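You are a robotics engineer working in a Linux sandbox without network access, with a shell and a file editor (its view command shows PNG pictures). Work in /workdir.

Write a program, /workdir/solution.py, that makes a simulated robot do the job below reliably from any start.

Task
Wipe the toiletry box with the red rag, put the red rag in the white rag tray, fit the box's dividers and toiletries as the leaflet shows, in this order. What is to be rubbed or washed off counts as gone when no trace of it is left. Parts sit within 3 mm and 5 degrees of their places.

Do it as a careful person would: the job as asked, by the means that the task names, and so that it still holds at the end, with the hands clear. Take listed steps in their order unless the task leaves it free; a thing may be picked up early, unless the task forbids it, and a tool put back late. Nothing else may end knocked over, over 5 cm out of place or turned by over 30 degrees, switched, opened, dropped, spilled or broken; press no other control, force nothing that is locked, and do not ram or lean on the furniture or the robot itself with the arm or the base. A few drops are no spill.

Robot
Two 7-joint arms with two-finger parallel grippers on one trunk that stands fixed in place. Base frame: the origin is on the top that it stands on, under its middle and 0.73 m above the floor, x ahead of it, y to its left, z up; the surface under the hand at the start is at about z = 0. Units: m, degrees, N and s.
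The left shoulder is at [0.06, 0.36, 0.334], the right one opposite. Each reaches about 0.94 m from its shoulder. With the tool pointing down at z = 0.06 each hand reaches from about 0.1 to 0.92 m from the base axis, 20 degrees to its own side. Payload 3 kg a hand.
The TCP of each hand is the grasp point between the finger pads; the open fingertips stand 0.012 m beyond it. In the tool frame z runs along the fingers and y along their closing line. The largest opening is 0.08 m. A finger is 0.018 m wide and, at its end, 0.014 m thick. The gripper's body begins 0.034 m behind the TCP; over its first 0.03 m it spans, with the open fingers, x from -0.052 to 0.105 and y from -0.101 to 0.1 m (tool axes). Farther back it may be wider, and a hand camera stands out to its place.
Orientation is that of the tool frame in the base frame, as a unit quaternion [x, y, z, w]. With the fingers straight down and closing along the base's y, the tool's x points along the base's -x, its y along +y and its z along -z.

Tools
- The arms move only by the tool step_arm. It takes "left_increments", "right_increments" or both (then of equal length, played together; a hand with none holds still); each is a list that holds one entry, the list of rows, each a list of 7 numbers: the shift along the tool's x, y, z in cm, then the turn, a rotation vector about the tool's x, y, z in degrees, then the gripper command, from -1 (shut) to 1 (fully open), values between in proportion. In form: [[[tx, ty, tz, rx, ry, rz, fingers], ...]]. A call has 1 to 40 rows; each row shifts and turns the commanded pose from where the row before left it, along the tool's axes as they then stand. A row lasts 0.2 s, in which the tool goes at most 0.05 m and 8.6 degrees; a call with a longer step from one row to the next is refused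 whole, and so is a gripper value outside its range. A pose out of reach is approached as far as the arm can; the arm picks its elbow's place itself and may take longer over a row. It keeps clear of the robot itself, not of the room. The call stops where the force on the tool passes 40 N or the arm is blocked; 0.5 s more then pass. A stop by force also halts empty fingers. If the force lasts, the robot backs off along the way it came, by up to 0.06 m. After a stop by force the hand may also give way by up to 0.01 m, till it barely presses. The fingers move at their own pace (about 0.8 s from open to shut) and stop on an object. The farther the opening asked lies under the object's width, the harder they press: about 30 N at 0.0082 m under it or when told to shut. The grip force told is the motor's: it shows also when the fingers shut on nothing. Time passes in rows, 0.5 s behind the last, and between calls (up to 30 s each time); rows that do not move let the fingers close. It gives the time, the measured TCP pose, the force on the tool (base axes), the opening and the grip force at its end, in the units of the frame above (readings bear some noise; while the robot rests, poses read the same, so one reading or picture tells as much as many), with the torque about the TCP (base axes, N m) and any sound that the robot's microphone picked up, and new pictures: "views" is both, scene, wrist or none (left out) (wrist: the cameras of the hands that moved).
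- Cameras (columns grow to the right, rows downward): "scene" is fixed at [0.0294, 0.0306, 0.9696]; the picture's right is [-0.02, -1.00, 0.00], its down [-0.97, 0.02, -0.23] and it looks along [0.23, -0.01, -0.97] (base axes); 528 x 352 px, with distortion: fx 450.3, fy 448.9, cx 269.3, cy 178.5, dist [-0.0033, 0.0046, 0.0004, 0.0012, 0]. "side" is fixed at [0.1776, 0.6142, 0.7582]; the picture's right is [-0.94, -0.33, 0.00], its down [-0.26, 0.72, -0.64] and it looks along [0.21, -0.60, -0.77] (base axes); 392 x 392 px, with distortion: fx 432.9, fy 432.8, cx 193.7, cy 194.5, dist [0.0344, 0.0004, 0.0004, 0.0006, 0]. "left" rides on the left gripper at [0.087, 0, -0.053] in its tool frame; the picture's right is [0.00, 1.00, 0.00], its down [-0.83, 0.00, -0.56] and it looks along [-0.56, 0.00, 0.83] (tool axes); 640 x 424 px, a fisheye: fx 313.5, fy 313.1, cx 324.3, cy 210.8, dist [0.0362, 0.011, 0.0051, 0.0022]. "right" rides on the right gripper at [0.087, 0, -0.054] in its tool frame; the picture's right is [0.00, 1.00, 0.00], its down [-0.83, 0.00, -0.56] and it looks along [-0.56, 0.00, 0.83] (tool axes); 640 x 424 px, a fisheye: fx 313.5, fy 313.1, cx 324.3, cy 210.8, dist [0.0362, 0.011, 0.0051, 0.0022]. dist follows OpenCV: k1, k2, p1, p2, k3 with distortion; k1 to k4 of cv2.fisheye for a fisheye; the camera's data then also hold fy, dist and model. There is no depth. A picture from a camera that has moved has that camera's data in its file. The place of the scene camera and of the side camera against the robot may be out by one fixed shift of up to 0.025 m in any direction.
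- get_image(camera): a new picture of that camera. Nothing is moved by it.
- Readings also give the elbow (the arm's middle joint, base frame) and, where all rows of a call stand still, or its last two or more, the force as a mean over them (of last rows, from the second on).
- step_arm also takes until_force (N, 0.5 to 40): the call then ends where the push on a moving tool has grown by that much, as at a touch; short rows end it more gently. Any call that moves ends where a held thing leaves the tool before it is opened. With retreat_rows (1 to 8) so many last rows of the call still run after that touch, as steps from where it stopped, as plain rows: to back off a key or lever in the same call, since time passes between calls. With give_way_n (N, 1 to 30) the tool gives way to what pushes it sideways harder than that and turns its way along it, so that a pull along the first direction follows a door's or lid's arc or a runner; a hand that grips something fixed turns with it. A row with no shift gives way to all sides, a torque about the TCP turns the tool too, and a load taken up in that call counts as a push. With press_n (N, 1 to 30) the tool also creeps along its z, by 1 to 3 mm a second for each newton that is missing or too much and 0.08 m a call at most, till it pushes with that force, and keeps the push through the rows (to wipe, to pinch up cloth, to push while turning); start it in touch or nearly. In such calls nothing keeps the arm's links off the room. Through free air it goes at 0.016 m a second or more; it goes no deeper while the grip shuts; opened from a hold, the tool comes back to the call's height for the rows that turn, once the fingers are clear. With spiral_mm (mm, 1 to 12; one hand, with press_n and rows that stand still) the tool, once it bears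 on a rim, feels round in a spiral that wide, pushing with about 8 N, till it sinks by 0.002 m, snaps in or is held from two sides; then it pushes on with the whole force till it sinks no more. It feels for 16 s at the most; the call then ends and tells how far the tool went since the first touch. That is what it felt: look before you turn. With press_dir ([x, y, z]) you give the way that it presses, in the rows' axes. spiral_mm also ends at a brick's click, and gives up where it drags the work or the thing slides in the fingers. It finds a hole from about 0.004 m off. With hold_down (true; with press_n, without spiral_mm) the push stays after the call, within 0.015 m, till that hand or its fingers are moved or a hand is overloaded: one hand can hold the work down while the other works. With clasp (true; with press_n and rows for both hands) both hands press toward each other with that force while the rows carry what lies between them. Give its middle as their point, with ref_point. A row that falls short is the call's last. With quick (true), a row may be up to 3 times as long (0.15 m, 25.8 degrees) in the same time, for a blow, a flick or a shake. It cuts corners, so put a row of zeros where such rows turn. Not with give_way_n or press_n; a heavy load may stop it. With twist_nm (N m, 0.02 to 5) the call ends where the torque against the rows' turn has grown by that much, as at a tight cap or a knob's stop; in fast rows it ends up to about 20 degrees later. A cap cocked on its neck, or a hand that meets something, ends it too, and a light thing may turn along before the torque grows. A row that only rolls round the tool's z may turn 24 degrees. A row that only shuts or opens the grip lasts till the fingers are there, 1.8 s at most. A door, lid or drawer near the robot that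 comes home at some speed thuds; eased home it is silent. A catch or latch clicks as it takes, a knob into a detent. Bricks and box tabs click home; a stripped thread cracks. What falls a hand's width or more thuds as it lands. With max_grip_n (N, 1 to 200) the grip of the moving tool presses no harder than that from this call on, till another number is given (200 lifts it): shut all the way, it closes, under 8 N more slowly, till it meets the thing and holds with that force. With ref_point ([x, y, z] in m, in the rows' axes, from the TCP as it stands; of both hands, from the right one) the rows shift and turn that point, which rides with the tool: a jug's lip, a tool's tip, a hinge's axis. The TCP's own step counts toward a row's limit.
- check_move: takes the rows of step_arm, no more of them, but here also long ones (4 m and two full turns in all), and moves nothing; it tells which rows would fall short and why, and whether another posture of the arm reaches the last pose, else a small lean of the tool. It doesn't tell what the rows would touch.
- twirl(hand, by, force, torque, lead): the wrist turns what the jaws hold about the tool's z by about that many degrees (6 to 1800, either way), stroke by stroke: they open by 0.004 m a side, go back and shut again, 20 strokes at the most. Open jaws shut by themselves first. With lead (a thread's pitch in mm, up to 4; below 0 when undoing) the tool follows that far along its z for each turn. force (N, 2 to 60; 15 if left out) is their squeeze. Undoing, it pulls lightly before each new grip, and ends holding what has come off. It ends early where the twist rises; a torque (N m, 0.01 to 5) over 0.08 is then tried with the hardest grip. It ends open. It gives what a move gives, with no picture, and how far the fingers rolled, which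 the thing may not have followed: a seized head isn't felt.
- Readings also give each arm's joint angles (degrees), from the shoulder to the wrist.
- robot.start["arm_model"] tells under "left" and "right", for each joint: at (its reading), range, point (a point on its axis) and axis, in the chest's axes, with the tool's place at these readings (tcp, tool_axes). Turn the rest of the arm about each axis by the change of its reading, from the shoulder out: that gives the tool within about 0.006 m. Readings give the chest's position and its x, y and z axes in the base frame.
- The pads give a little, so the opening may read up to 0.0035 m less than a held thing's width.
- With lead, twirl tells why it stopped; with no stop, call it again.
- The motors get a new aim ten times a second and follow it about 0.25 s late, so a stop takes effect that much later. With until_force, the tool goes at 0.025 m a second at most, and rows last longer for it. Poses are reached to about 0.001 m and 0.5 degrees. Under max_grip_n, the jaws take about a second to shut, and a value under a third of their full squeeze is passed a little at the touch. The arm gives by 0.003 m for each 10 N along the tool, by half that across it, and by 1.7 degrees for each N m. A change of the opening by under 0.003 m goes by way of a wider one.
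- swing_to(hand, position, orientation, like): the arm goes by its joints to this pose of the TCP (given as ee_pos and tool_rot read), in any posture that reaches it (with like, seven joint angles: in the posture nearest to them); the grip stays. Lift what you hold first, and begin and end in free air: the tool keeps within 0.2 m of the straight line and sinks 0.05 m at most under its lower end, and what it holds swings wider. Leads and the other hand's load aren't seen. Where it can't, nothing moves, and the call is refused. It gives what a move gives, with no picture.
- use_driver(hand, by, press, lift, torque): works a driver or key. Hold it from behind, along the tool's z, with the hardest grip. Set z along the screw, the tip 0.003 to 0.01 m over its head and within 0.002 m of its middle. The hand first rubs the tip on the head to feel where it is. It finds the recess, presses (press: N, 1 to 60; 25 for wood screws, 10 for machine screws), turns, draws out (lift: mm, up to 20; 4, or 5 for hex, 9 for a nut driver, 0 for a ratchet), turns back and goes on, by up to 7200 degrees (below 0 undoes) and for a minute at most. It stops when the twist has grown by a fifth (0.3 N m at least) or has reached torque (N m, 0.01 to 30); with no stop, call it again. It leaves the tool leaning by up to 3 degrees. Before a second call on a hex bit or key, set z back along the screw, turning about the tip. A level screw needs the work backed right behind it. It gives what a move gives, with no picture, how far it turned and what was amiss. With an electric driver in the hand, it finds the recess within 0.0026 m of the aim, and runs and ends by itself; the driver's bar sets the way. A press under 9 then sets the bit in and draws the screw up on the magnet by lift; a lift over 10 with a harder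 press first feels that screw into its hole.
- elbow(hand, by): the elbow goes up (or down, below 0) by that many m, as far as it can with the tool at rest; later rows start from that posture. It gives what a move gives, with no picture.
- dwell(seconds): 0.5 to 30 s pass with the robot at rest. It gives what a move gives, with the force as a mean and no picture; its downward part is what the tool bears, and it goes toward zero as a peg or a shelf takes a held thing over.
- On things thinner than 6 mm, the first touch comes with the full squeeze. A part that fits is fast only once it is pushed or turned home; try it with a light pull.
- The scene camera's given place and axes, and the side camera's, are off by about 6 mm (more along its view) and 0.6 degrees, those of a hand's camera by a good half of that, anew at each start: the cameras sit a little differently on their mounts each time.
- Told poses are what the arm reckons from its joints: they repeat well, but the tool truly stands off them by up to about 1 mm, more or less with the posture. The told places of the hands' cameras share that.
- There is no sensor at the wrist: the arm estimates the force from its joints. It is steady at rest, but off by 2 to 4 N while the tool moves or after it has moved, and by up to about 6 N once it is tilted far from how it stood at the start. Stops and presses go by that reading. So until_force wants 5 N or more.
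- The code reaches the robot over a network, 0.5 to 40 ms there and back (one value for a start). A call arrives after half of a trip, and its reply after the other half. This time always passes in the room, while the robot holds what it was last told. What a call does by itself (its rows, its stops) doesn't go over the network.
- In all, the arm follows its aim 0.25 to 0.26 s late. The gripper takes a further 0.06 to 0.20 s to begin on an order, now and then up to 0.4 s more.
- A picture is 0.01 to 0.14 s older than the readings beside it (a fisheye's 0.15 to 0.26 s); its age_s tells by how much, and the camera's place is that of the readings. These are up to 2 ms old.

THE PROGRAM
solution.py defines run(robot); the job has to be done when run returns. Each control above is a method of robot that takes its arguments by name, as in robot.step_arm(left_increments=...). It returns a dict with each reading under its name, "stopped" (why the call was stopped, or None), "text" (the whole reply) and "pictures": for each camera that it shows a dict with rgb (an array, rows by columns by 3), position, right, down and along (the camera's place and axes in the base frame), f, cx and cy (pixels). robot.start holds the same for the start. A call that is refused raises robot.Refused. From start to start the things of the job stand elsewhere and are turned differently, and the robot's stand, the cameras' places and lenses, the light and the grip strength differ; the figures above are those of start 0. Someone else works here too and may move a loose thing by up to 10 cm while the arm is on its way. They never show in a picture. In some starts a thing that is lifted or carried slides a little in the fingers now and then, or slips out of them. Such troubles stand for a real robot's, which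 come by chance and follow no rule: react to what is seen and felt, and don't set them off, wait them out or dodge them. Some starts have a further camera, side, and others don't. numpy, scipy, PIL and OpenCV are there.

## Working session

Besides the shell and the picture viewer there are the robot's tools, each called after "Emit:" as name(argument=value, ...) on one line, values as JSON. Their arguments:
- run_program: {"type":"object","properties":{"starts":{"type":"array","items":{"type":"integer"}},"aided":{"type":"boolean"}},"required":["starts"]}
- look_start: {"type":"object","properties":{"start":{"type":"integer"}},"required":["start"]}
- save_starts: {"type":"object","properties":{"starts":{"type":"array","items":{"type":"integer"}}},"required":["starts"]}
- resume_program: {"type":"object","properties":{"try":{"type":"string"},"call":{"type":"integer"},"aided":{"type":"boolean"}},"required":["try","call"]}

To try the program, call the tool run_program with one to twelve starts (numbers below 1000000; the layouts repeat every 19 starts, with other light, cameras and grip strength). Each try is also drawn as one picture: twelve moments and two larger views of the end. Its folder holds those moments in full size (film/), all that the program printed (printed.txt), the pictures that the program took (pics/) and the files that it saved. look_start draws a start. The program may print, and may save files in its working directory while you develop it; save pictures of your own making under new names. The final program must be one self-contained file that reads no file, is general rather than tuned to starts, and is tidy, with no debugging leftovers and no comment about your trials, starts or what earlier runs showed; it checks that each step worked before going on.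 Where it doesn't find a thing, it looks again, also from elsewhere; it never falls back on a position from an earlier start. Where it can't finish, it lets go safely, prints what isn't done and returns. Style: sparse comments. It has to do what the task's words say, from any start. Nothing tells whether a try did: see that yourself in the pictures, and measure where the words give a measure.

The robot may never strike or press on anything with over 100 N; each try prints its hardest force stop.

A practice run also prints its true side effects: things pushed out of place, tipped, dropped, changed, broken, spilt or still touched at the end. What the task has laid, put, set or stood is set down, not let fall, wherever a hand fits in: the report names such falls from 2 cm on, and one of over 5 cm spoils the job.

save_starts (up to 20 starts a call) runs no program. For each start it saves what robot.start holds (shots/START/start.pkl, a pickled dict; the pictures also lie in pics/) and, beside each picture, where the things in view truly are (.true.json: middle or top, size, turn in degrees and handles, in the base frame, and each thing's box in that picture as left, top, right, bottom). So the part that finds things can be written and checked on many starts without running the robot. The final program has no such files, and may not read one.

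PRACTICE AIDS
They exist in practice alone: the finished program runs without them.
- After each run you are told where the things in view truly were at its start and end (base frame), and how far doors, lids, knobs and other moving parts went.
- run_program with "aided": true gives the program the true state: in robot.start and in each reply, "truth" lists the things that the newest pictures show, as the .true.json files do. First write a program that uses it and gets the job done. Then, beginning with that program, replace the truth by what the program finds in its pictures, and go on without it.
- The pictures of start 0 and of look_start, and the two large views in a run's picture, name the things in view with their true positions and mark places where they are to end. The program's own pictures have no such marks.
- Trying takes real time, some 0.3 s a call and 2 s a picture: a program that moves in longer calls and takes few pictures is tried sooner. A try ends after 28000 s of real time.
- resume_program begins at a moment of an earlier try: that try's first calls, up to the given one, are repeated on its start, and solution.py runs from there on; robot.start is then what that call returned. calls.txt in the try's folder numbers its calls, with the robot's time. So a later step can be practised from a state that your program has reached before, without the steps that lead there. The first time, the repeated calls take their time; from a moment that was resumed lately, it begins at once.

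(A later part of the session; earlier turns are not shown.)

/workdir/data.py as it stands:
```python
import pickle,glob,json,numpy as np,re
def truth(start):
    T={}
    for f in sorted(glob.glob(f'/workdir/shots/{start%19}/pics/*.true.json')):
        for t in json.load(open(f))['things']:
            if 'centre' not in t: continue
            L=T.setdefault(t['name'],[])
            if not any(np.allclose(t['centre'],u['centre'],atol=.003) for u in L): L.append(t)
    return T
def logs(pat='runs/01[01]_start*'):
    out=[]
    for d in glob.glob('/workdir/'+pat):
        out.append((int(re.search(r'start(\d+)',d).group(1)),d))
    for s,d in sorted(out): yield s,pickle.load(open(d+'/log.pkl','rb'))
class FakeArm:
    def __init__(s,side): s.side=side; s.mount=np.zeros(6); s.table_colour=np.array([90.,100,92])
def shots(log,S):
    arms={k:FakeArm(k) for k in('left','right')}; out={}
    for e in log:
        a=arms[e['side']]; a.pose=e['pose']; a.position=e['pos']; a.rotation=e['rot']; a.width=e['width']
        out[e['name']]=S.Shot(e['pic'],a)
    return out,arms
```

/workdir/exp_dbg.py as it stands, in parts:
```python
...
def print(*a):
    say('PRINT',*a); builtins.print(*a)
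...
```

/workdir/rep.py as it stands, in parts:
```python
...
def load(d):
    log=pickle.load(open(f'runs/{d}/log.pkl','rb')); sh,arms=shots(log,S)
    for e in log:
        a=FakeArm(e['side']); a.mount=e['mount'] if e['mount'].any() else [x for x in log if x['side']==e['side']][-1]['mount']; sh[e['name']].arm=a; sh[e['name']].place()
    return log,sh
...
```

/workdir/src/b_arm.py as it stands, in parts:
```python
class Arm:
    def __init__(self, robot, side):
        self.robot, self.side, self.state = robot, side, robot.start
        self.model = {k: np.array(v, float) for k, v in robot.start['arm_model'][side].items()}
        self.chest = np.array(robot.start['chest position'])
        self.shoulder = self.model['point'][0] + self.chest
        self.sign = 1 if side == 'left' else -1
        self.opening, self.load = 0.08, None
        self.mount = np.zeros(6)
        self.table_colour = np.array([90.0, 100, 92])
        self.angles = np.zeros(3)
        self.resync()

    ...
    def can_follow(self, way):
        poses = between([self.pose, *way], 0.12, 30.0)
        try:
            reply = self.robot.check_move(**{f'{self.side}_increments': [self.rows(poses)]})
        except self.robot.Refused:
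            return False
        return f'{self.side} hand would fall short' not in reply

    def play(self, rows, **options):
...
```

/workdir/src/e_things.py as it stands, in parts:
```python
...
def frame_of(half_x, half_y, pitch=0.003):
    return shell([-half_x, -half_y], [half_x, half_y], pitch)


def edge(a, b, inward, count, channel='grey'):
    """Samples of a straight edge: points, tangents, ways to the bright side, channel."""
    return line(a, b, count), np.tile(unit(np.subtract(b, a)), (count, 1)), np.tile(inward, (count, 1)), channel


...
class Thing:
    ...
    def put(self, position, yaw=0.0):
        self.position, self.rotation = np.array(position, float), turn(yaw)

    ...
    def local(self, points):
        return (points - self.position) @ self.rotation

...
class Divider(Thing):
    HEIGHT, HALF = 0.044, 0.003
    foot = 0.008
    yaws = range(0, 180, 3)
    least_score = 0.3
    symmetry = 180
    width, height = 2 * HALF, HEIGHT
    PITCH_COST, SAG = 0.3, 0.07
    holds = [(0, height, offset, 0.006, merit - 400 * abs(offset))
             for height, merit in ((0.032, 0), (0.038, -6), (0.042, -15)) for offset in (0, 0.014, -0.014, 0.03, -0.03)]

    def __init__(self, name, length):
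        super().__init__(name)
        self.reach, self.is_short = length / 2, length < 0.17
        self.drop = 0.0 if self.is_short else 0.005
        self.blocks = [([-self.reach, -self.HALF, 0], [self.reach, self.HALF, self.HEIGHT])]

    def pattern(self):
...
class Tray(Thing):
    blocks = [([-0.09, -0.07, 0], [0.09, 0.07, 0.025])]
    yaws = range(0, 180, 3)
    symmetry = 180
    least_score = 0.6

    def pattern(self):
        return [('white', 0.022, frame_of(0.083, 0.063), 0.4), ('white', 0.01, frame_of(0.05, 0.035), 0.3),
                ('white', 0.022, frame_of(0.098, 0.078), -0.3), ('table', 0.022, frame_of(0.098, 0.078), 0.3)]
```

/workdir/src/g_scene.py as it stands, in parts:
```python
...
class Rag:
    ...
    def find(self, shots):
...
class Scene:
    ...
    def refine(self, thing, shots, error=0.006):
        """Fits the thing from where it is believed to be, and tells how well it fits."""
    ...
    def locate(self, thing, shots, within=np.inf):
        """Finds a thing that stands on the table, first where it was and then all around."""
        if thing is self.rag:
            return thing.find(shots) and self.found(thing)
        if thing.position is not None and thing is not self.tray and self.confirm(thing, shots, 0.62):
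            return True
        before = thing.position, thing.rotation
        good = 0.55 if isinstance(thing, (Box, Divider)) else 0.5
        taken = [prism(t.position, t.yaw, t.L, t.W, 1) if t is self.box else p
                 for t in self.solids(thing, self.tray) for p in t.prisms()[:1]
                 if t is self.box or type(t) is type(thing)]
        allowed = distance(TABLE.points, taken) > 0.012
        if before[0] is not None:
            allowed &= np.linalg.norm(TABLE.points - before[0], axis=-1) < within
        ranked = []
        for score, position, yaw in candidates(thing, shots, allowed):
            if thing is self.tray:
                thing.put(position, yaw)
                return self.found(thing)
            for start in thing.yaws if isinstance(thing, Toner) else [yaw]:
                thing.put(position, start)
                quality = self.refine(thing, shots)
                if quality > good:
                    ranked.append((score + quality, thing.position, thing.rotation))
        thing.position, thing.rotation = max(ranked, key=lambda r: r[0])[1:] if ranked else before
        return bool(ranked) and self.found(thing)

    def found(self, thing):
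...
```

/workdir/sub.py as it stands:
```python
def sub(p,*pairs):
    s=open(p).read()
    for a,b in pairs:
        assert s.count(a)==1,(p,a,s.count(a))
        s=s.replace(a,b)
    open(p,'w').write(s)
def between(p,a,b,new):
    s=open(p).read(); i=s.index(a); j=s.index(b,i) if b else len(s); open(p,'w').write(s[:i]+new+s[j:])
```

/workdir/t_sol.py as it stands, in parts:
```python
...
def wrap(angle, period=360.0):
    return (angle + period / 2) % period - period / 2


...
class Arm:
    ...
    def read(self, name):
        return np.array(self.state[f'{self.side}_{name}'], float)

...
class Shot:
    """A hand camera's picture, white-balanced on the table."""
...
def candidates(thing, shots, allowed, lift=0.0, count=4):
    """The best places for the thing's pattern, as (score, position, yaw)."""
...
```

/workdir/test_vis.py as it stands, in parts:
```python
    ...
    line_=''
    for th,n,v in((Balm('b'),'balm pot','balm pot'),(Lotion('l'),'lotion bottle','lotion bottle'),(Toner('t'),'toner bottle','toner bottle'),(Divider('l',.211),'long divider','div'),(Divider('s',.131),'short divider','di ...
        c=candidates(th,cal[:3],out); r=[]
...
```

```bash
cd /workdir; tail -50 runs/019_start5/trace.txt | cut -c1-220
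```

```text
     locate second short divider   -> True err [-0.  -1.  -0.3] yaw 0.5 tilt 0/0
     confirm balm pot   -> True err [-0.8 -1.3 -1. ] yaw -0.0 tilt 0/0
     locate balm pot   -> True err [-0.8 -1.3 -1. ] yaw -0.0 tilt 0/0
     confirm lotion bottle   -> True err [-0.9 -0.2  0.7] yaw 0.0 tilt 0/0
     locate lotion bottle   -> True err [-0.9 -0.2  0.7] yaw 0.0 tilt 0/0
t268 snap 20 pick<fit right [356.4 -93.3  81.4] [-0.5  0.   0. ] w23.7 
     confirm second short divider  -> True err [-0.   0.1  1.4] yaw 0.4 tilt 0/0
t270   play right 1 {'until_force': 12} [357.7 -91.8  47.3] F [ 0.5  0.2 -0.2] w23.7 
t274 snap 21 grasp<pick right [357.5 -91.8  47.2] [-0.6  0.   0. ] w5.6 
t281 snap 22 sight<bring right [331.2 121.3 193.3] [111.    0.2   0.3] w5.5 HELD second short divider err [ 1.2 -1.2  9.5] yaw 0.1 tilt 0/0
t287   play right 27 {} [288.1 262.6 218.9] F [ 0.2  1.2 -0.2] w0.0 stopped in row 20 (right hand): the held thing left the tool; the commanded pose is now th heard: thud
t291   play right 3 {'until_force': 16, 'max_grip_n': 6} [239.9 269.7 111.5] F [0.1 0.6 0. ] w0.0 
t291   play right 1 {'max_grip_n': 200} [239.9 269.7 111.6] F [-0.7  0.4  0.2] w0.0 
Traceback (most recent call last):
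  File "solution.py", line 1709, in run
    try: _run(robot)
         ~~~~^^^^^^^
  File "solution.py", line 1644, in run
    job.do()
    ~~~~~~^^
  File "solution.py", line 1632, in do
    self.attempt(self.steps[0][1])
    ~~~~~~~~~~~~^^^^^^^^^^^^^^^^^^
  File "solution.py", line 1624, in attempt
    return step()
  File "solution.py", line 1705, in fit_
    say('=====',part.name); return _fit(self,part)
                                   ~~~~^^^^^^^^^^^
  File "solution.py", line 1609, in fit
    self.insert(arm) if isinstance(part, Divider) else self.stand(arm)
    ~~~~~~~~~~~^^^^^
  File "solution.py", line 1573, in insert
    self.bring(arm, 0.085)
    ~~~~~~~~~~^^^^^^^^^^^^
  File "solution.py", line 1505, in bring
    if self.sight(arm):
       ~~~~~~~~~~^^^^^
  File "solution.py", line 1496, in sight
    self.mover.stand_on_table(arm)
    ~~~~~~~~~~~~~~~~~~~~~~~~~^^^^^
  File "solution.py", line 1695, in g
    r=f(self,*a,**k); say('    ',name,*[getattr(x,'name','') for x in a],'->',r if isinstance(r,(bool,float,np.bool_,np.floating)) else '',after(self,*a) if after else ''); return r
  File "solution.py", line 1468, in stand_on_table
    self.let_go(arm)
    ~~~~~~~~~~~^^^^^
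  File "solution.py", line 1438, in let_go
    self.watch.run(arm, at_height(arm.pose, part.position[2] + part.height + 0.03), step=0.02)
                                            ^^^^^^^^^^^^^
AttributeError: 'NoneType' object has no attribute 'position'
```

```bash
cd /workdir; cat runs/019_start5/printed.txt; tail -12 runs/019_start5/calls.txt; ls runs/019_start5/film
```

```text
AttributeError("'NoneType' object has no attribute 'position'")
138 273.8 s get_image
139 275.1 s step_arm
140 275.3 s check_move
141 280.6 s step_arm
142 280.6 s get_image
143 282.2 s check_move
144 286.7 s step_arm
145 286.8 s check_move
146 289.1 s step_arm
147 290.7 s step_arm
148 291.4 s step_arm
149 292.5 s step_arm
00_0s.png
01_20s.png
02_43s.png
03_66s.png
04_85s.png
05_106s.png
06_121s.png
07_148s.png
08_180s.png
09_212s.png
10_250s.png
11_293s.png
```

View /workdir/runs/019_start5/film.png

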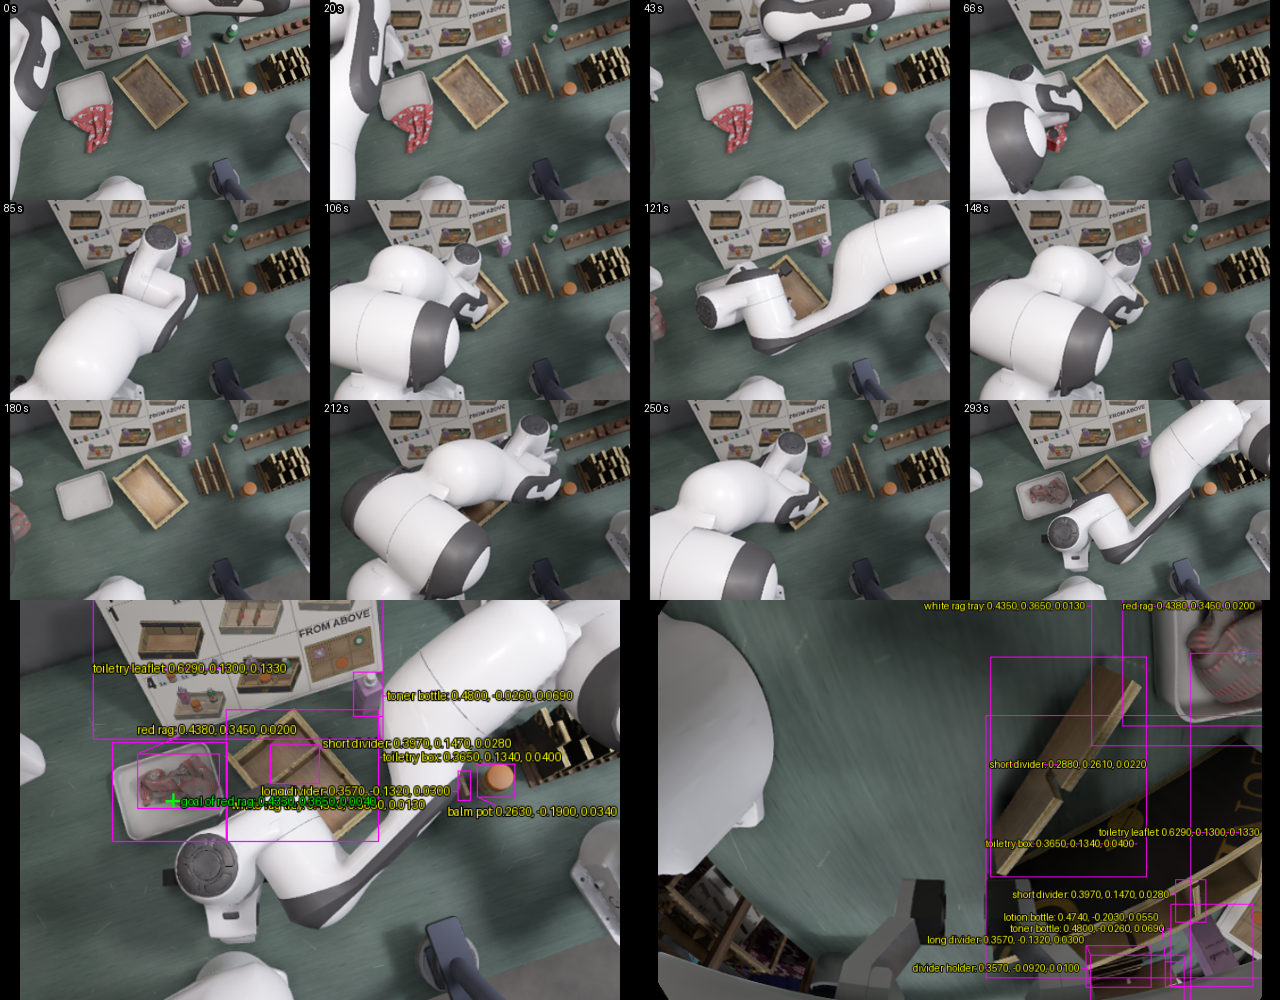

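```bash
cd /workdir; tail -22 runs/019_start4/trace.txt | cut -c1-200; echo; tail -12 runs/019_start1/trace.txt | cut -c1-200; cat showlog.py; cat off.py off2.py | head -120
```

```text
     locate long divider   -> True err [-1.4  0.7 -0.4] yaw 0.2 tilt 0/0
t104   play right 3 {'until_force': 10} [153.9 131.1  39.4] F [-0.8  2.2 -0.2] w2.3 
t106   play right 1 {'until_force': 6} [155.  132.2  21.3] F [-1.   0.2  2.2] w2.3 stopped in row 1 (right hand): the force on the tool changed by as much as was asked; the 
t110   play right 18 {'press_n': 5.5} [123.6 141.8  20.8] F [-2.   2.1  5.2] w2.3 
t114   play right 18 {'press_n': 5.5} [149.9 111.9  20.7] F [0.4 0.  7.8] w2.3 
t118   play right 18 {'press_n': 5.5} [191.1 130.7  20.9] F [ 1.3 -0.3  5. ] w2.3 
t122   play right 19 {'press_n': 5.5} [154.3 132.6  20.7] F [0.1 2.5 5.5] w2.3 
t135 snap 9 look_at<find left [196.7 138.7 206.9] [ 9.4 34.   0. ] w79.9 
     confirm toiletry box   -> True err [-1.6 -0.8 -0.4] yaw 0.4 tilt 0/0
     locate toiletry box   -> True err [-1.6 -0.8 -0.4] yaw 0.4 tilt 0/0
     confirm second short divider   -> True err [-1.9  0.9  0.7] yaw 0.1 tilt 0/0
     locate second short divider   -> True err [-1.9  0.9  0.7] yaw 0.1 tilt 0/0
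     confirm long divider   -> True err [-1.8  0.5 -0.3] yaw 0.2 tilt 0/0
     locate long divider   -> True err [-1.8  0.5 -0.3] yaw 0.2 tilt 0/0
     dust_left  -> 0.08522806 
PRINT Trying again: no room for wiping
PRINT Trying again: no room for wiping
PRINT Trying again: no room for wiping
PRINT Trying again: no room for wiping
PRINT Trying again: no room for wiping
PRINT Trying again: no room for wiping
PRINT Stopped: too many tries. Not done: wipe the box; put the rag in its tray; fit the first short divider; fit the second short divider; fit the long divider; fit the balm pot; fit the lotion bottle

     locate rag   -> True 
PRINT Trying again: the rag is out of reach
t241 snap 21 look_at<find left [404.6 314.6 208. ] [-0. 34.  0.] w79.9 
     locate rag   -> True 
PRINT Trying again: the rag is out of reach
t243 snap 22 look_at<find left [404.5 314.1 207. ] [ 0. 34.  0.] w79.9 
     locate rag   -> True 
PRINT Trying again: the rag is out of reach
t245 snap 23 look_at<find left [404.5 314.1 207. ] [-0. 34.  0.] w79.9 
     locate rag   -> True 
PRINT Trying again: the rag is out of reach
PRINT Stopped: too many tries. Not done: put the rag in its tray; fit the first short divider; fit the second short divider; fit the long divider; fit the balm pot; fit the lotion bottle; fit the tone
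import sys,pickle,cv2,numpy as np
log=pickle.load(open(sys.argv[1]+'/log.pkl','rb')); sc=float(sys.argv[2]) if len(sys.argv)>2 else .66
if len(sys.argv)>3: log=[log[int(i)] for i in sys.argv[3:]]
cols=max(1,int(1.99/sc+.01)); ims=[]
for e in log:
    im=cv2.resize(e['pic']['rgb'][:,:,::-1],None,fx=sc,fy=sc,interpolation=cv2.INTER_AREA if sc<1 else cv2.INTER_CUBIC); cv2.putText(im,str(e['name']),(4,14),0,.5,(0,255,255),1); ims.append(im)
while len(ims)%cols: ims.append(ims[0]*0)
cv2.imwrite('v/m.png',np.vstack([np.hstack(ims[i:i+cols]) for i in range(0,len(ims),cols)]))
# offline: scene from the logs, planner checks
import os,sys; os.system('cat src/*.py > t_sol.py')
from data import *
import t_sol as S, time
from t_sol import *
np.set_printoptions(suppress=True,linewidth=220,precision=3)
class FR:
    class Refused(Exception): pass
    def __init__(s,k): s.start=pickle.load(open(f'shots/{k}/start.pkl','rb'))
def build(s,log):
    w=Watch(FR(s)); sh,arms=shots(log,S); sc=w.scene
    use=[sh[k] for k in 's0 s1 s2 box0 box1 lbox0 lbox1'.split()]
    for x in use: sc.clutter.carve(x)
    sc.box.put(*candidates(sc.box,use[:3],True,count=1)[0][1:]); calibrate(sc.box,use)
    ok=[sc.locate(t,use) for t in (sc.box,sc.tray,sc.rag,sc.long,*sc.shorts,*sc.toiletries)]
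    return w,ok
def cmap(sc):
    h=(sc.clutter.shape()*np.arange(1,30)).max(2).astype(float)
    im=cv2.applyColorMap(np.uint8(h*8.5),cv2.COLORMAP_JET); im[h==0]=0
    im=cv2.resize(im,None,fx=3,fy=3,interpolation=cv2.INTER_NEAREST)
    for t in sc.solids():
        for p in t.world(t.surface()):
            i,j=((p[:2]-[-.1,-.75])/.01*3+1).astype(int); im[i,j]=255
    for p in sc.rag.cells[::5]:
        i,j=((p[:2]-[-.1,-.75])/.01*3+1).astype(int); im[i,j]=(255,0,255)
    return im[::-1,::-1]
if __name__=='__main__':
    from dbg import sheet
    ims=[];W={}
    for s,log in logs():
        t=time.time(); w,ok=build(s,log); print(s,all(ok) or ok,round(time.time()-t,1)); ims.append(cmap(w.scene)); W[s]=w.scene
    pickle.dump(W,open('v/scenes.pkl','wb')); sheet(ims,3)
from off import *
W=pickle.load(open('v/scenes.pkl','rb'))
only=[int(a) for a in sys.argv[1:]]
for s,sc in W.items():
    if only and s not in only: continue
    t0=time.time()
    w=Watch(FR(s)); w.scene=sc; m=Mover(w); wi=Wiping(w,m); f=Fitting(w,m); out=[]; w.look_around=lambda t:out.append('LOOK')
    def aside(th):
        for spot in m.free_spots(th)[:40:4]:
            if m.plan(th,spot,th.yaw):
                out.append('ASIDE %s->%s'%(th.name[:4],spot[:2].round(2))); th.put(spot,th.yaw); return True
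        out.append('NOSPOT '+th.name[:4]); return False
    m.set_aside=aside
    try:
        a=wi.choose_arm(); out.append('wipe %s %s'%(a.side[0],[(int(wi.pinch_pose(a)[1]),int(wi.laying_pose(a)[1]),int(wi.strokes(a)[0])) for a in w.arms]))
    except Trouble as e: out.append('WIPE FAIL %s'%[(int(wi.pinch_pose(a)[1]),int(wi.laying_pose(a)[1]),int(wi.strokes(a)[0]),int(wi.strokes(a,sc.toiletries)[0])) for a in w.arms])
    sc.rag.cells=sc.rag.cells-sc.rag.position+sc.tray.position
    for p in sc.parts:
        try:
            m.clear_way(lambda skip:m.plan(p,*f.target(p),skip),p)
            a,g,pose=m.plan(p,*f.target(p))
            out.append('%s:%s p%d h%.0f g%.0f'%(p.name[:3],a.side[0],pose[4],1e3*(pose[2]-p.position[2]),1e3*sc.clearance(pose[None],g.width+.018,[p])[0]))
        except Trouble: out.append('FAIL '+p.name)
        p.put(*f.target(p)); sc.fitted[p]=(np.array(f.places[p][0]),turn(f.places[p][1]))
    print(s,round(time.time()-t0),' | '.join(out),flush=True)
```

```bash
cd /workdir; grep -n "is_stowed" -B6 runs/019_start1/trace.txt | head -14| cut -c1-200; grep -n "is_stowed" -B4 runs/019_start8/trace.txt | head -8 | cut -c1-200; python3 - <<'E'
import pickle,cv2,numpy as np
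ims=[]
for s in (1,8,2,5):
    log=pickle.load(open(f'runs/019_start{s}/log.pkl','rb'))
    tr=open(f'runs/019_start{s}/trace.txt').read().split('\n')
    k=[i for i,l in enumerate(tr) if 'is_stowed' in l][0]
    n=int([l for l in tr[:k] if ' snap ' in l][-1].split()[2])
    ims.append(log[n]['pic']['rgb'][:,:,::-1])
cv2.imwrite('v/m.png',np.vstack([np.hstack(ims[:2]),np.hstack(ims[2:])]))
E
```

```text
70-t220 snap 15 survey<search left [402.  359.5 357.3] [-0. 34.  0.] w79.9 
71-     locate rag tray  -> True 
72-t226 snap 16 survey<search right [ 401.5 -220.1  358.4] [ 0. 34.  0.] w40.2 
73-t229 snap 17 survey<search right [342.3  20.1 327.9] [ 0. 34.  0.] w40.2 
74-t235 snap 18 survey<search left [403.1 359.5 358.7] [-0. 34.  0.] w79.9 
75-     locate rag  -> True 
76:     is_stowed  -> False 
51-t190   play right 3 {'until_force': 10} [431.4 259.1  30.1] F [-1.4 -0.5  0.8] w2.5 
52-t201 snap 12 look_at<find right [388.8 258.9 207.9] [180.  34.   0.] w40.6 
53-     locate rag tray   -> True 
54-     locate rag  -> True 
55:     is_stowed  -> False 
```

View /workdir/v/m.png

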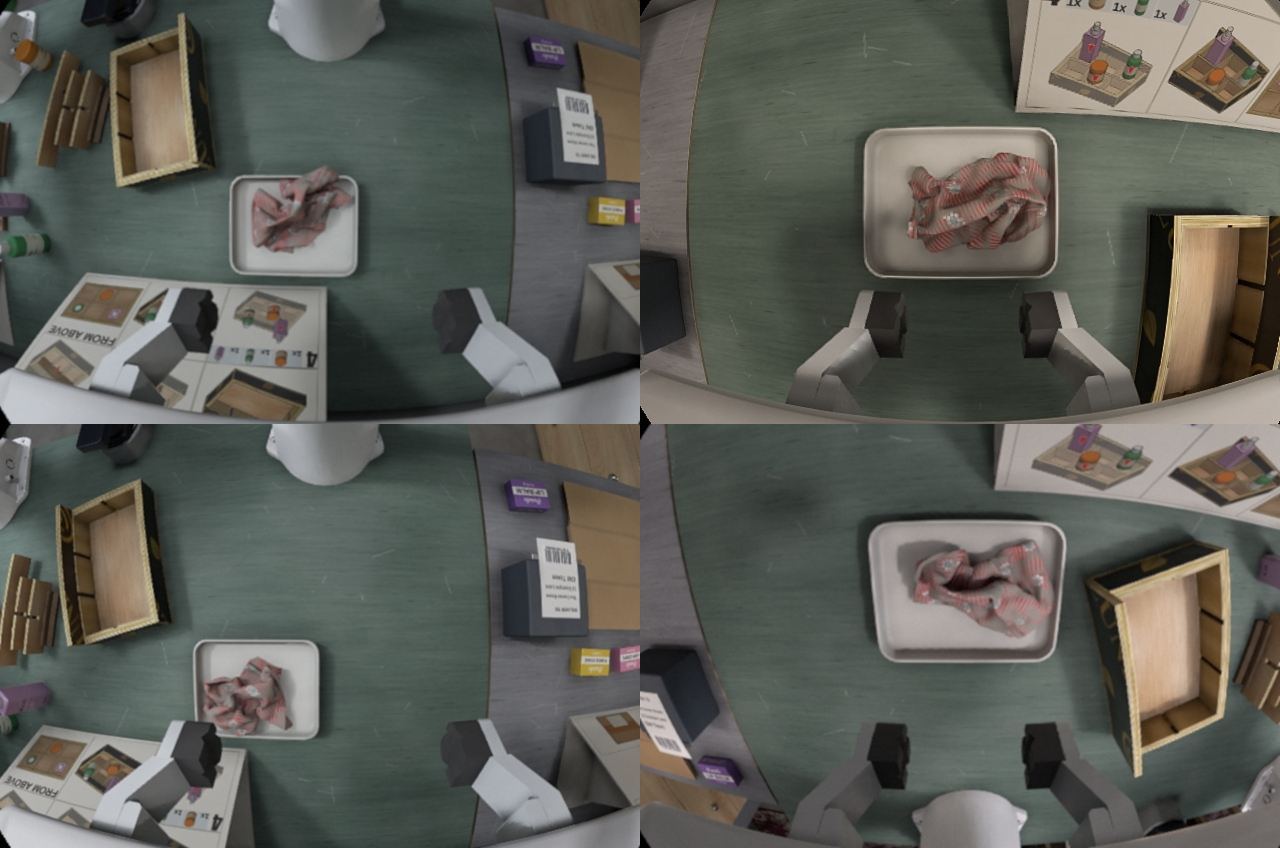

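```bash
cd /workdir; grep "HELD\|grasp<" runs/019_start2/trace.txt runs/019_start5/trace.txt | cut -c6-170; python3 - <<'E'
import pickle,cv2,numpy as np
l5=pickle.load(open('runs/019_start5/log.pkl','rb'))
idx=[e['name'] for e in l5 if e['load'] and 'divider' in e['load']]
print(idx)
ims=[cv2.resize(l5[i]['pic']['rgb'][:,244:404,::-1],None,fx=1.6,fy=1.6,interpolation=cv2.INTER_CUBIC) for i in idx]
cv2.imwrite('v/m.png',np.hstack(ims))
E
```

```text
019_start2/trace.txt:t259 snap 21 grasp<pick right [ 329.  -150.3   40. ] [-10.1  10.    0. ] w5.8 
019_start2/trace.txt:t266 snap 22 sight<bring right [212.7  20.6 188.7] [103.5  10.3   0. ] w5.8 HELD first short divider err [-0.2 -0.9 -0.3] yaw 0.5 tilt 0/0
019_start2/trace.txt:t269 snap 23 sight<bring right [211.3  20.8 121.8] [103.5  10.4  -0.1] w5.8 HELD first short divider err [ 0.4 -0.7 -0.2] yaw 0.4 tilt 0/0
019_start2/trace.txt:t288 snap 24 sight<insert right [212.8  17.1  69.3] [103.6  10.4   0. ] w5.8 HELD first short divider err [-0.  -0.4  0.3] yaw -0.1 tilt 0/0
019_start2/trace.txt:t292 snap 25 slide_down<g right [212.6  18.3  41.8] [103.6  10.4   0. ] w5.8 HELD first short divider err [0.7 0.8 3.8] yaw -0.4 tilt 0/0
019_start2/trace.txt:t298 snap 26 slide_down<g right [212.   17.4  41.6] [103.6  10.4   0. ] w5.8 HELD first short divider err [ 0.  -0.1  3.6] yaw -0.4 tilt 1/0
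019_start2/trace.txt:t304 snap 27 slide_down<g right [212.5  17.7  41.1] [103.6  10.4   0. ] w5.8 HELD first short divider err [0.6 0.2 3.1] yaw -0.4 tilt 0/0
019_start2/trace.txt:t314 snap 28 sight<bring right [211.4  18.3 187.5] [103.7  10.3   0. ] w5.8 HELD first short divider err [ 0.5 -0.2  2.5] yaw 0.0 tilt 0/0
019_start2/trace.txt:t317 snap 29 sight<bring right [209.8  18.9 122. ] [103.6  10.5   0.3] w5.8 HELD first short divider err [-0.1  0.4  2. ] yaw 0.5 tilt 1/0
019_start2/trace.txt:t337 snap 30 sight<insert right [211.3  16.7  70. ] [103.7  10.5   0.4] w5.8 HELD first short divider err [0.4 0.2 3. ] yaw 0.7 tilt 1/0
019_start2/trace.txt:t339 snap 31 slide_down<g right [210.9  16.6  40.7] [103.7  10.5   0.4] w5.8 HELD first short divider err [-0.1  0.1  2.7] yaw 0.6 tilt 0/0
019_start2/trace.txt:t345 snap 32 slide_down<g right [211.   15.8  40.3] [103.7  10.5   0.4] w5.8 HELD first short divider err [0.1 0.3 2.3] yaw 0.5 tilt 0/0
019_start2/trace.txt:t352 snap 33 slide_down<g right [211.   15.8  39.9] [103.7  10.5   0.4] w5.8 HELD first short divider err [0.  0.2 1.9] yaw -0.3 tilt 1/1
019_start2/trace.txt:t361 snap 34 sight<bring right [209.9  15.9 186.6] [103.5  10.3   0. ] w5.8 HELD first short divider err [0.  0.4 1.6] yaw -0.3 tilt 0/0
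019_start2/trace.txt:t364 snap 35 sight<bring right [209.7  18.1 122. ] [103.7  10.5   0.3] w5.8 HELD first short divider err [-0.2  0.6  1. ] yaw -0.3 tilt 0/0
019_start2/trace.txt:t384 snap 36 sight<insert right [210.4  15.5  70.1] [103.8  10.5   0.3] w5.8 HELD first short divider err [0.5 1.  1.1] yaw -0.2 tilt 1/0
019_start2/trace.txt:t386 snap 37 slide_down<g right [210.5  15.6  39.5] [103.8  10.5   0.3] w5.8 HELD first short divider err [-0.4  1.1  1.5] yaw -0.2 tilt 0/0
019_start2/trace.txt:t392 snap 38 slide_down<g right [209.7  13.9  39.3] [103.8  10.5   0.3] w5.8 HELD first short divider err [-0.2  0.4  1.3] yaw -0.3 tilt 0/0
019_start2/trace.txt:t428 snap 41 grasp<pick left [ 335.  -191.    39.2] [-190.1   10.     0. ] w5.8 
019_start2/trace.txt:t435 snap 42 sight<bring left [273.3  44.2 187. ] [-76.1  10.1  -0.1] w5.8 HELD second short divider err [-0.4 -0.4 -0.7] yaw -0.0 tilt 0/0
019_start2/trace.txt:t438 snap 43 sight<bring left [274.1  48.2 121.9] [-76.4  10.1  -0.3] w5.8 HELD second short divider err [ 0.4 -1.3 -0.9] yaw -0.1 tilt 0/0
019_start2/trace.txt:t458 snap 44 sight<insert left [274.2  43.6  69.1] [-76.2  10.1  -0.1] w5.8 HELD second short divider err [ 0.5 -0.9 -0.7] yaw -0.2 tilt 0/0
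019_start5/trace.txt:t218 snap 15 grasp<pick left [358.6 -52.   39.1] [-1. 10.  0.] w5.9 
019_start5/trace.txt:t223 snap 16 sight<bring left [397.9 144.8 188.7] [-68.6   9.8   0. ] w5.9 HELD first short divider err [-0.2  0.1 -1. ] yaw -0.5 tilt 0/0
019_start5/trace.txt:t226 snap 17 sight<bring left [397.6 143.7 123. ] [-68.6   9.7   0.1] w5.9 HELD first short divider err [-0.4 -0.1 -0.7] yaw -0.4 tilt 1/0
019_start5/trace.txt:t246 snap 18 sight<insert left [397.2 146.6  69.9] [-68.7   9.7   0. ] w5.9 HELD first short divider err [ 0.2  0.8 -0.8] yaw 0.2 tilt 0/1
019_start5/trace.txt:t274 snap 21 grasp<pick right [357.5 -91.8  47.2] [-0.6  0.   0. ] w5.6 
019_start5/trace.txt:t281 snap 22 sight<bring right [331.2 121.3 193.3] [111.    0.2   0.3] w5.5 HELD second short divider err [ 1.2 -1.2  9.5] yaw 0.1 tilt 0/0
[16, 17, 18, 22]
```

View /workdir/v/m.png

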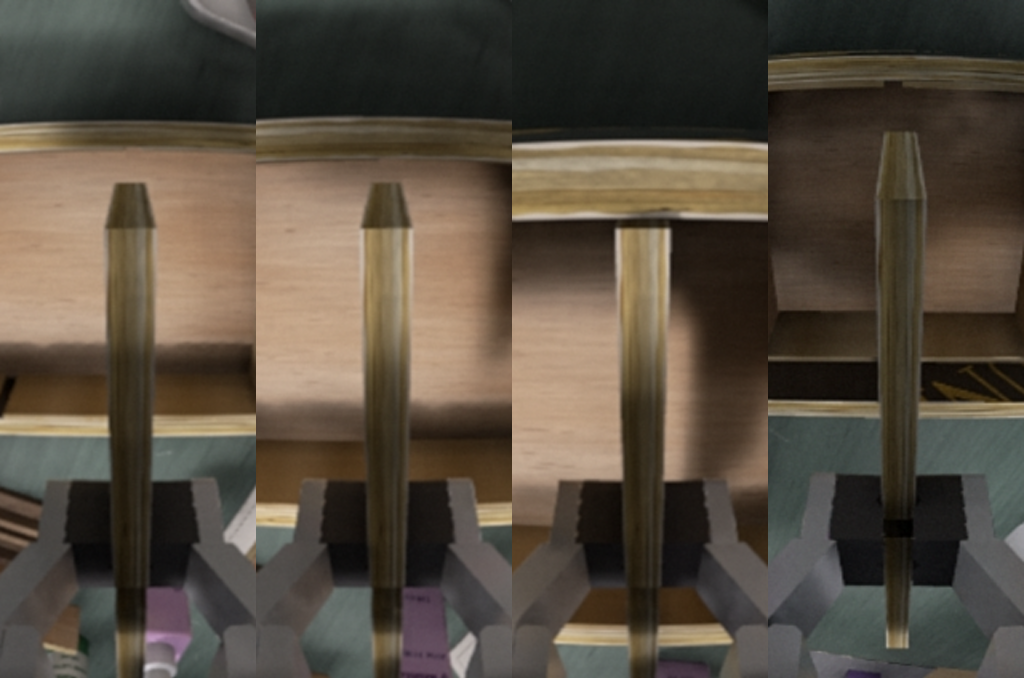

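```bash
cd /workdir; python3 - <<'E'
from sub import *
sub('src/b_arm.py',("would fall short' not in reply\n","would fall short' not in reply['text']\n"))
sub('src/e_things.py',
("""             for height, merit in ((0.032, 0), (0.038, -6), (0.042, -15)) for offset in (0, 0.014, -0.014, 0.03, -0.03)]""",
"""             for height, merit in ((0.029, 0), (0.033, -4), (0.038, -14), (0.042, -25))
             for offset in (0, 0.014, -0.014, 0.03, -0.03)]"""),
("self.drop = 0.0 if self.is_short else 0.005","self.drop = 0.0 if self.is_short else 0.01"),
("""    least_score = 0.6

    def pattern(self):
        return [('white', 0.022, frame_of(0.083, 0.063), 0.4), ('white', 0.01, frame_of(0.05, 0.035), 0.3),
                ('white', 0.022, frame_of(0.098, 0.078), -0.3), ('table', 0.022, frame_of(0.098, 0.078), 0.3)]
""","""    least_score = 0.45

    def pattern(self):
        return [('white', 0.022, frame_of(0.083, 0.063), 0.6), ('white', 0.01, frame_of(0.07, 0.05), 0.1),
                ('white', 0.022, frame_of(0.098, 0.078), -0.3), ('table', 0.022, frame_of(0.098, 0.078), 0.3)]

    def edges(self, eye, fine):
        x, y, z = self.blocks[0][1]
        return [e for s in (-1, 1) for e in (edge([-0.07, s * y, z], [0.07, s * y, z], -s * Y, 16, 'white'),
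                                             edge([s * x, -0.05, z], [s * x, 0.05, z], -s * X, 12, 'white'))]
"""))
sub('src/g_scene.py',
("""            if thing is self.tray:
                thing.put(position, yaw)
                return self.found(thing)
""",""),("and thing is not self.tray and self.confirm","and self.confirm"))
E
cat > t2.py <<'E'
from off import *
import glob
class A: pass
def shot_of(e,arms):
    a=arms.setdefault(e['side'],A()); a.side=e['side']; a.pose=e['pose']; a.position=e['pos']; a.rotation=e['rot']; a.width=e['width']; a.mount=e['mount']
    if not hasattr(a,'table_colour'): a.table_colour=np.array([90.,100,92])
    return Shot(e['pic'],a)
def tru(e,name):
    return [t for t in e['truth'] if t['name'] in name or name in t['name']]
if __name__=='__main__':
  for s in (1,8,2,5):
    log=pickle.load(open(f'runs/019_start{s}/log.pkl','rb')); arms={}
    tr=open(f'runs/019_start{s}/trace.txt').read().split('\n')
    k=[i for i,l in enumerate(tr) if 'is_stowed' in l][0]
    ns=[int(l.split()[2]) for l in tr[:k] if ' snap ' in l][-9:]
    for n in ns:
        e=log[n]; sh=shot_of(e,arms); sc=Scene(); t=tru(e,'white rag tray')
        if not t: continue
        ok=sc.locate(sc.tray,[sh]); c=candidates(Tray('x'),[sh],True)
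        out=[s,n,e['tag'],ok,[round(float(x[0]),2) for x in c]]
        if ok:
            out+=[((sc.tray.position-t[0]['centre'])[:2]*1e3).round(1),round(wrap(sc.tray.yaw-t[0]['yaw'],180),1),round(sc.refine(sc.tray,[sh]),2)]
            if sc.rag.find([sh]): out+=[(sc.rag.position*1e3).round(),len(sc.rag.cells),(abs(sc.tray.local(sc.rag.cells)[:, :2]) < [0.088, 0.068]).all(1).mean().round(2)]
        print(*out)
E
python3 t2.py
```

```text
1 10 look_at<find False [0.67, 0.6, 0.59, 0.59]Traceback (most recent call last):
  File "/workdir/t2.py", line 22, in <module>
    out+=[((sc.tray.position-t[0]['centre'])[:2]*1e3).round(1),round(wrap(sc.tray.yaw-t[0]['yaw'],180),1),round(sc.refine(sc.tray,[sh]),2)]
                             ~~~~^^^^^^^^^^
KeyError: 'centre'
```

```bash
cd /workdir; python3 - <<'E'
import pickle
log=pickle.load(open('runs/019_start1/log.pkl','rb'))
for t in log[11]['truth']: print(t)
E
```

```text
{'name': 'red rag', 'centre': [0.352, -0.573, 0.339], 'corners': [[0.303, -0.522, 0.312], [0.291, -0.607, 0.357], [0.392, -0.61, 0.293], [0.416, -0.535, 0.329]], 'top_z': 0.393, 'own_corners': [[0.39, -0.599, 0.273], [0.361, -0.533, 0.272], [0.303, -0.522, 0.312], [0.318, -0.623, 0.31]], 'lies_open': 0.26}
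{'name': 'toiletry box', 'centre': [0.203, 0.1, 0.04], 'size': [0.23, 0.15, 0.08], 'yaw': 11.0, 'tilt': 0, 'foot_top_z': [0.0, 0.08]}
{'name': 'white rag tray', 'top': [0.385, 0.315, 0.004], 'size': [0.168, 0.128], 'yaw': -90.0}
{'name': 'short divider', 'centre': [0.197, -0.045, 0.03], 'size': [0.131, 0.006, 0.044], 'yaw': -9.0, 'tilt': 0, 'foot_top_z': [0.008, 0.052]}
{'name': 'short divider', 'centre': [0.191, -0.084, 0.03], 'size': [0.131, 0.006, 0.044], 'yaw': -9.0, 'tilt': 0, 'foot_top_z': [0.008, 0.052]}
{'name': 'long divider', 'centre': [0.185, -0.124, 0.03], 'size': [0.211, 0.006, 0.044], 'yaw': -9.0, 'tilt': 0, 'foot_top_z': [0.008, 0.052]}
{'name': 'toner bottle', 'centre': [0.357, -0.242, 0.069], 'size': [0.035, 0.035, 0.138], 'yaw': -148.0, 'tilt': 0, 'foot_top_z': [0.0, 0.138]}
{'name': 'lotion bottle', 'centre': [0.43, -0.174, 0.055], 'size': [0.038, 0.038, 0.11], 'yaw': -163.0, 'tilt': 0, 'foot_top_z': [0.0, 0.11]}
{'name': 'balm pot', 'centre': [0.061, -0.218, 0.034], 'size': [0.046, 0.046, 0.068], 'yaw': 136.0, 'tilt': 0, 'foot_top_z': [0.0, 0.068]}
{'name': 'white rag tray', 'centre': [0.385, 0.315, 0.013], 'size': [0.18, 0.14, 0.025], 'yaw': -90.0, 'tilt': 0, 'foot_top_z': [0.0, 0.025]}
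{'name': 'toiletry leaflet', 'centre': [0.571, 0.152, 0.133], 'size': [0.42, 0.193, 0.265], 'yaw': -90.0, 'tilt': 0, 'foot_top_z': [0.0, 0.265]}
{'name': 'low wall', 'centre': [0.24, -0.53, 0.049], 'size': [0.105, 0.009, 0.082], 'yaw': 0.0, 'tilt': 0, 'foot_top_z': [0.008, 0.09]}
{'name': 'drawer knob', 'centre': [0.385, -0.56, 0.028], 'size': [0.028, 0.028, 0.027], 'yaw': 90.0, 'tilt': 0, 'foot_top_z': [0.014, 0.041]}
{'name': 'drawer knob', 'centre': [0.385, -0.513, 0.028], 'size': [0.028, 0.028, 0.027], 'yaw': 90.0, 'tilt': 0, 'foot_top_z': [0.014, 0.041]}
{'name': 'low wall', 'centre': [0.24, -0.49, 0.049], 'size': [0.105, 0.009, 0.082], 'yaw': 0.0, 'tilt': 0, 'foot_top_z': [0.008, 0.09]}
{'name': 'upper divider', 'centre': [0.24, -0.41, 0.068], 'size': [0.105, 0.009, 0.12], 'yaw': 0.0, 'tilt': 0, 'foot_top_z': [0.008, 0.128]}
```

```bash
cd /workdir; sed -i "s/if t\['name'\] in name or name in t\['name'\]\]/if (t['name'] in name or name in t['name']) and 'centre' in t]/" t2.py; python3 t2.py
```

```text
1 10 look_at<find False [0.67, 0.6, 0.59, 0.59]
1 11 look_at<find True [0.89, 0.66, 0.65, 0.61] [-0.9 -2.6] -0.1 1.0
1 12 look_at<find True [0.65, 0.54, 0.53, 0.49] [ 0.6 -1.7] -0.2 0.93 [363. 319.   0.] 1350 0.94
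1 14 survey<search True [0.77, 0.63, 0.59, 0.57] [-0.4 -2.2] -0.0 0.93 [362. 316.   0.] 1240 0.98
1 17 survey<search True [0.77, 0.63, 0.59, 0.57] [-0.2 -2.5] -0.1 0.93 [363. 315.   0.] 1237 0.98
8 5 look_at<calibrate False [0.5, 0.5, 0.49, 0.48]
8 6 look_at<calibrate True [0.59, 0.59, 0.55, 0.53] [-6.  -1.1] -0.0 0.78 [318. 260.   0.] 1983 0.19
8 7 look_at<find False []
8 8 look_at<find False [0.6, 0.57, 0.54, 0.53]
8 11 look_at<find True [0.87, 0.68, 0.63, 0.61] [-0.6 -1.5] 0.2 1.0
8 12 look_at<find True [0.73, 0.58, 0.57, 0.56] [-0.2 -1.4] 0.1 1.0 [434. 241.   0.] 1148 0.98
2 11 look_at<find True [0.85, 0.69, 0.6, 0.6] [-0.6  1.1] -0.2 1.0
2 12 look_at<find True [0.66, 0.61, 0.61, 0.51] [-0.5 -1.6] -0.3 0.94 [452. 241.   0.] 1205 1.0
2 14 survey<search True [0.64, 0.63, 0.61, 0.59] [-1.9  0.1] -0.5 0.66 [451. 254.   0.] 1072 0.99
2 17 survey<search True [0.63, 0.63, 0.61, 0.58] [-0.9 -0.8] -0.6 0.93 [450. 254.   0.] 1048 0.99
5 4 look_at<calibrate False [0.63, 0.58, 0.57, 0.53]
5 5 look_at<calibrate False [0.52, 0.5, 0.48, 0.47]
5 6 look_at<calibrate True [0.56, 0.55, 0.47, 0.46] [0.4 0.4] 0.7 0.83 [322. 364.   0.] 1933 0.15
5 7 look_at<find True [0.66, 0.53, 0.51, 0.48] [-0.4 -1.1] 0.2 0.87 [324. 358.   0.] 1841 0.19
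5 8 look_at<find True [0.91, 0.68, 0.61, 0.61] [1.6 0.3] 0.0 0.98
5 9 look_at<find False [0.45]
5 10 look_at<find False [0.47, 0.46]
5 11 look_at<find True [0.87, 0.65, 0.61, 0.58] [ 1.8 -1.4] -0.1 0.88
5 12 look_at<find True [0.81, 0.55, 0.55, 0.52] [-0.6 -0.5] 0.0 1.0 [432. 333.   0.] 1221 0.99
```

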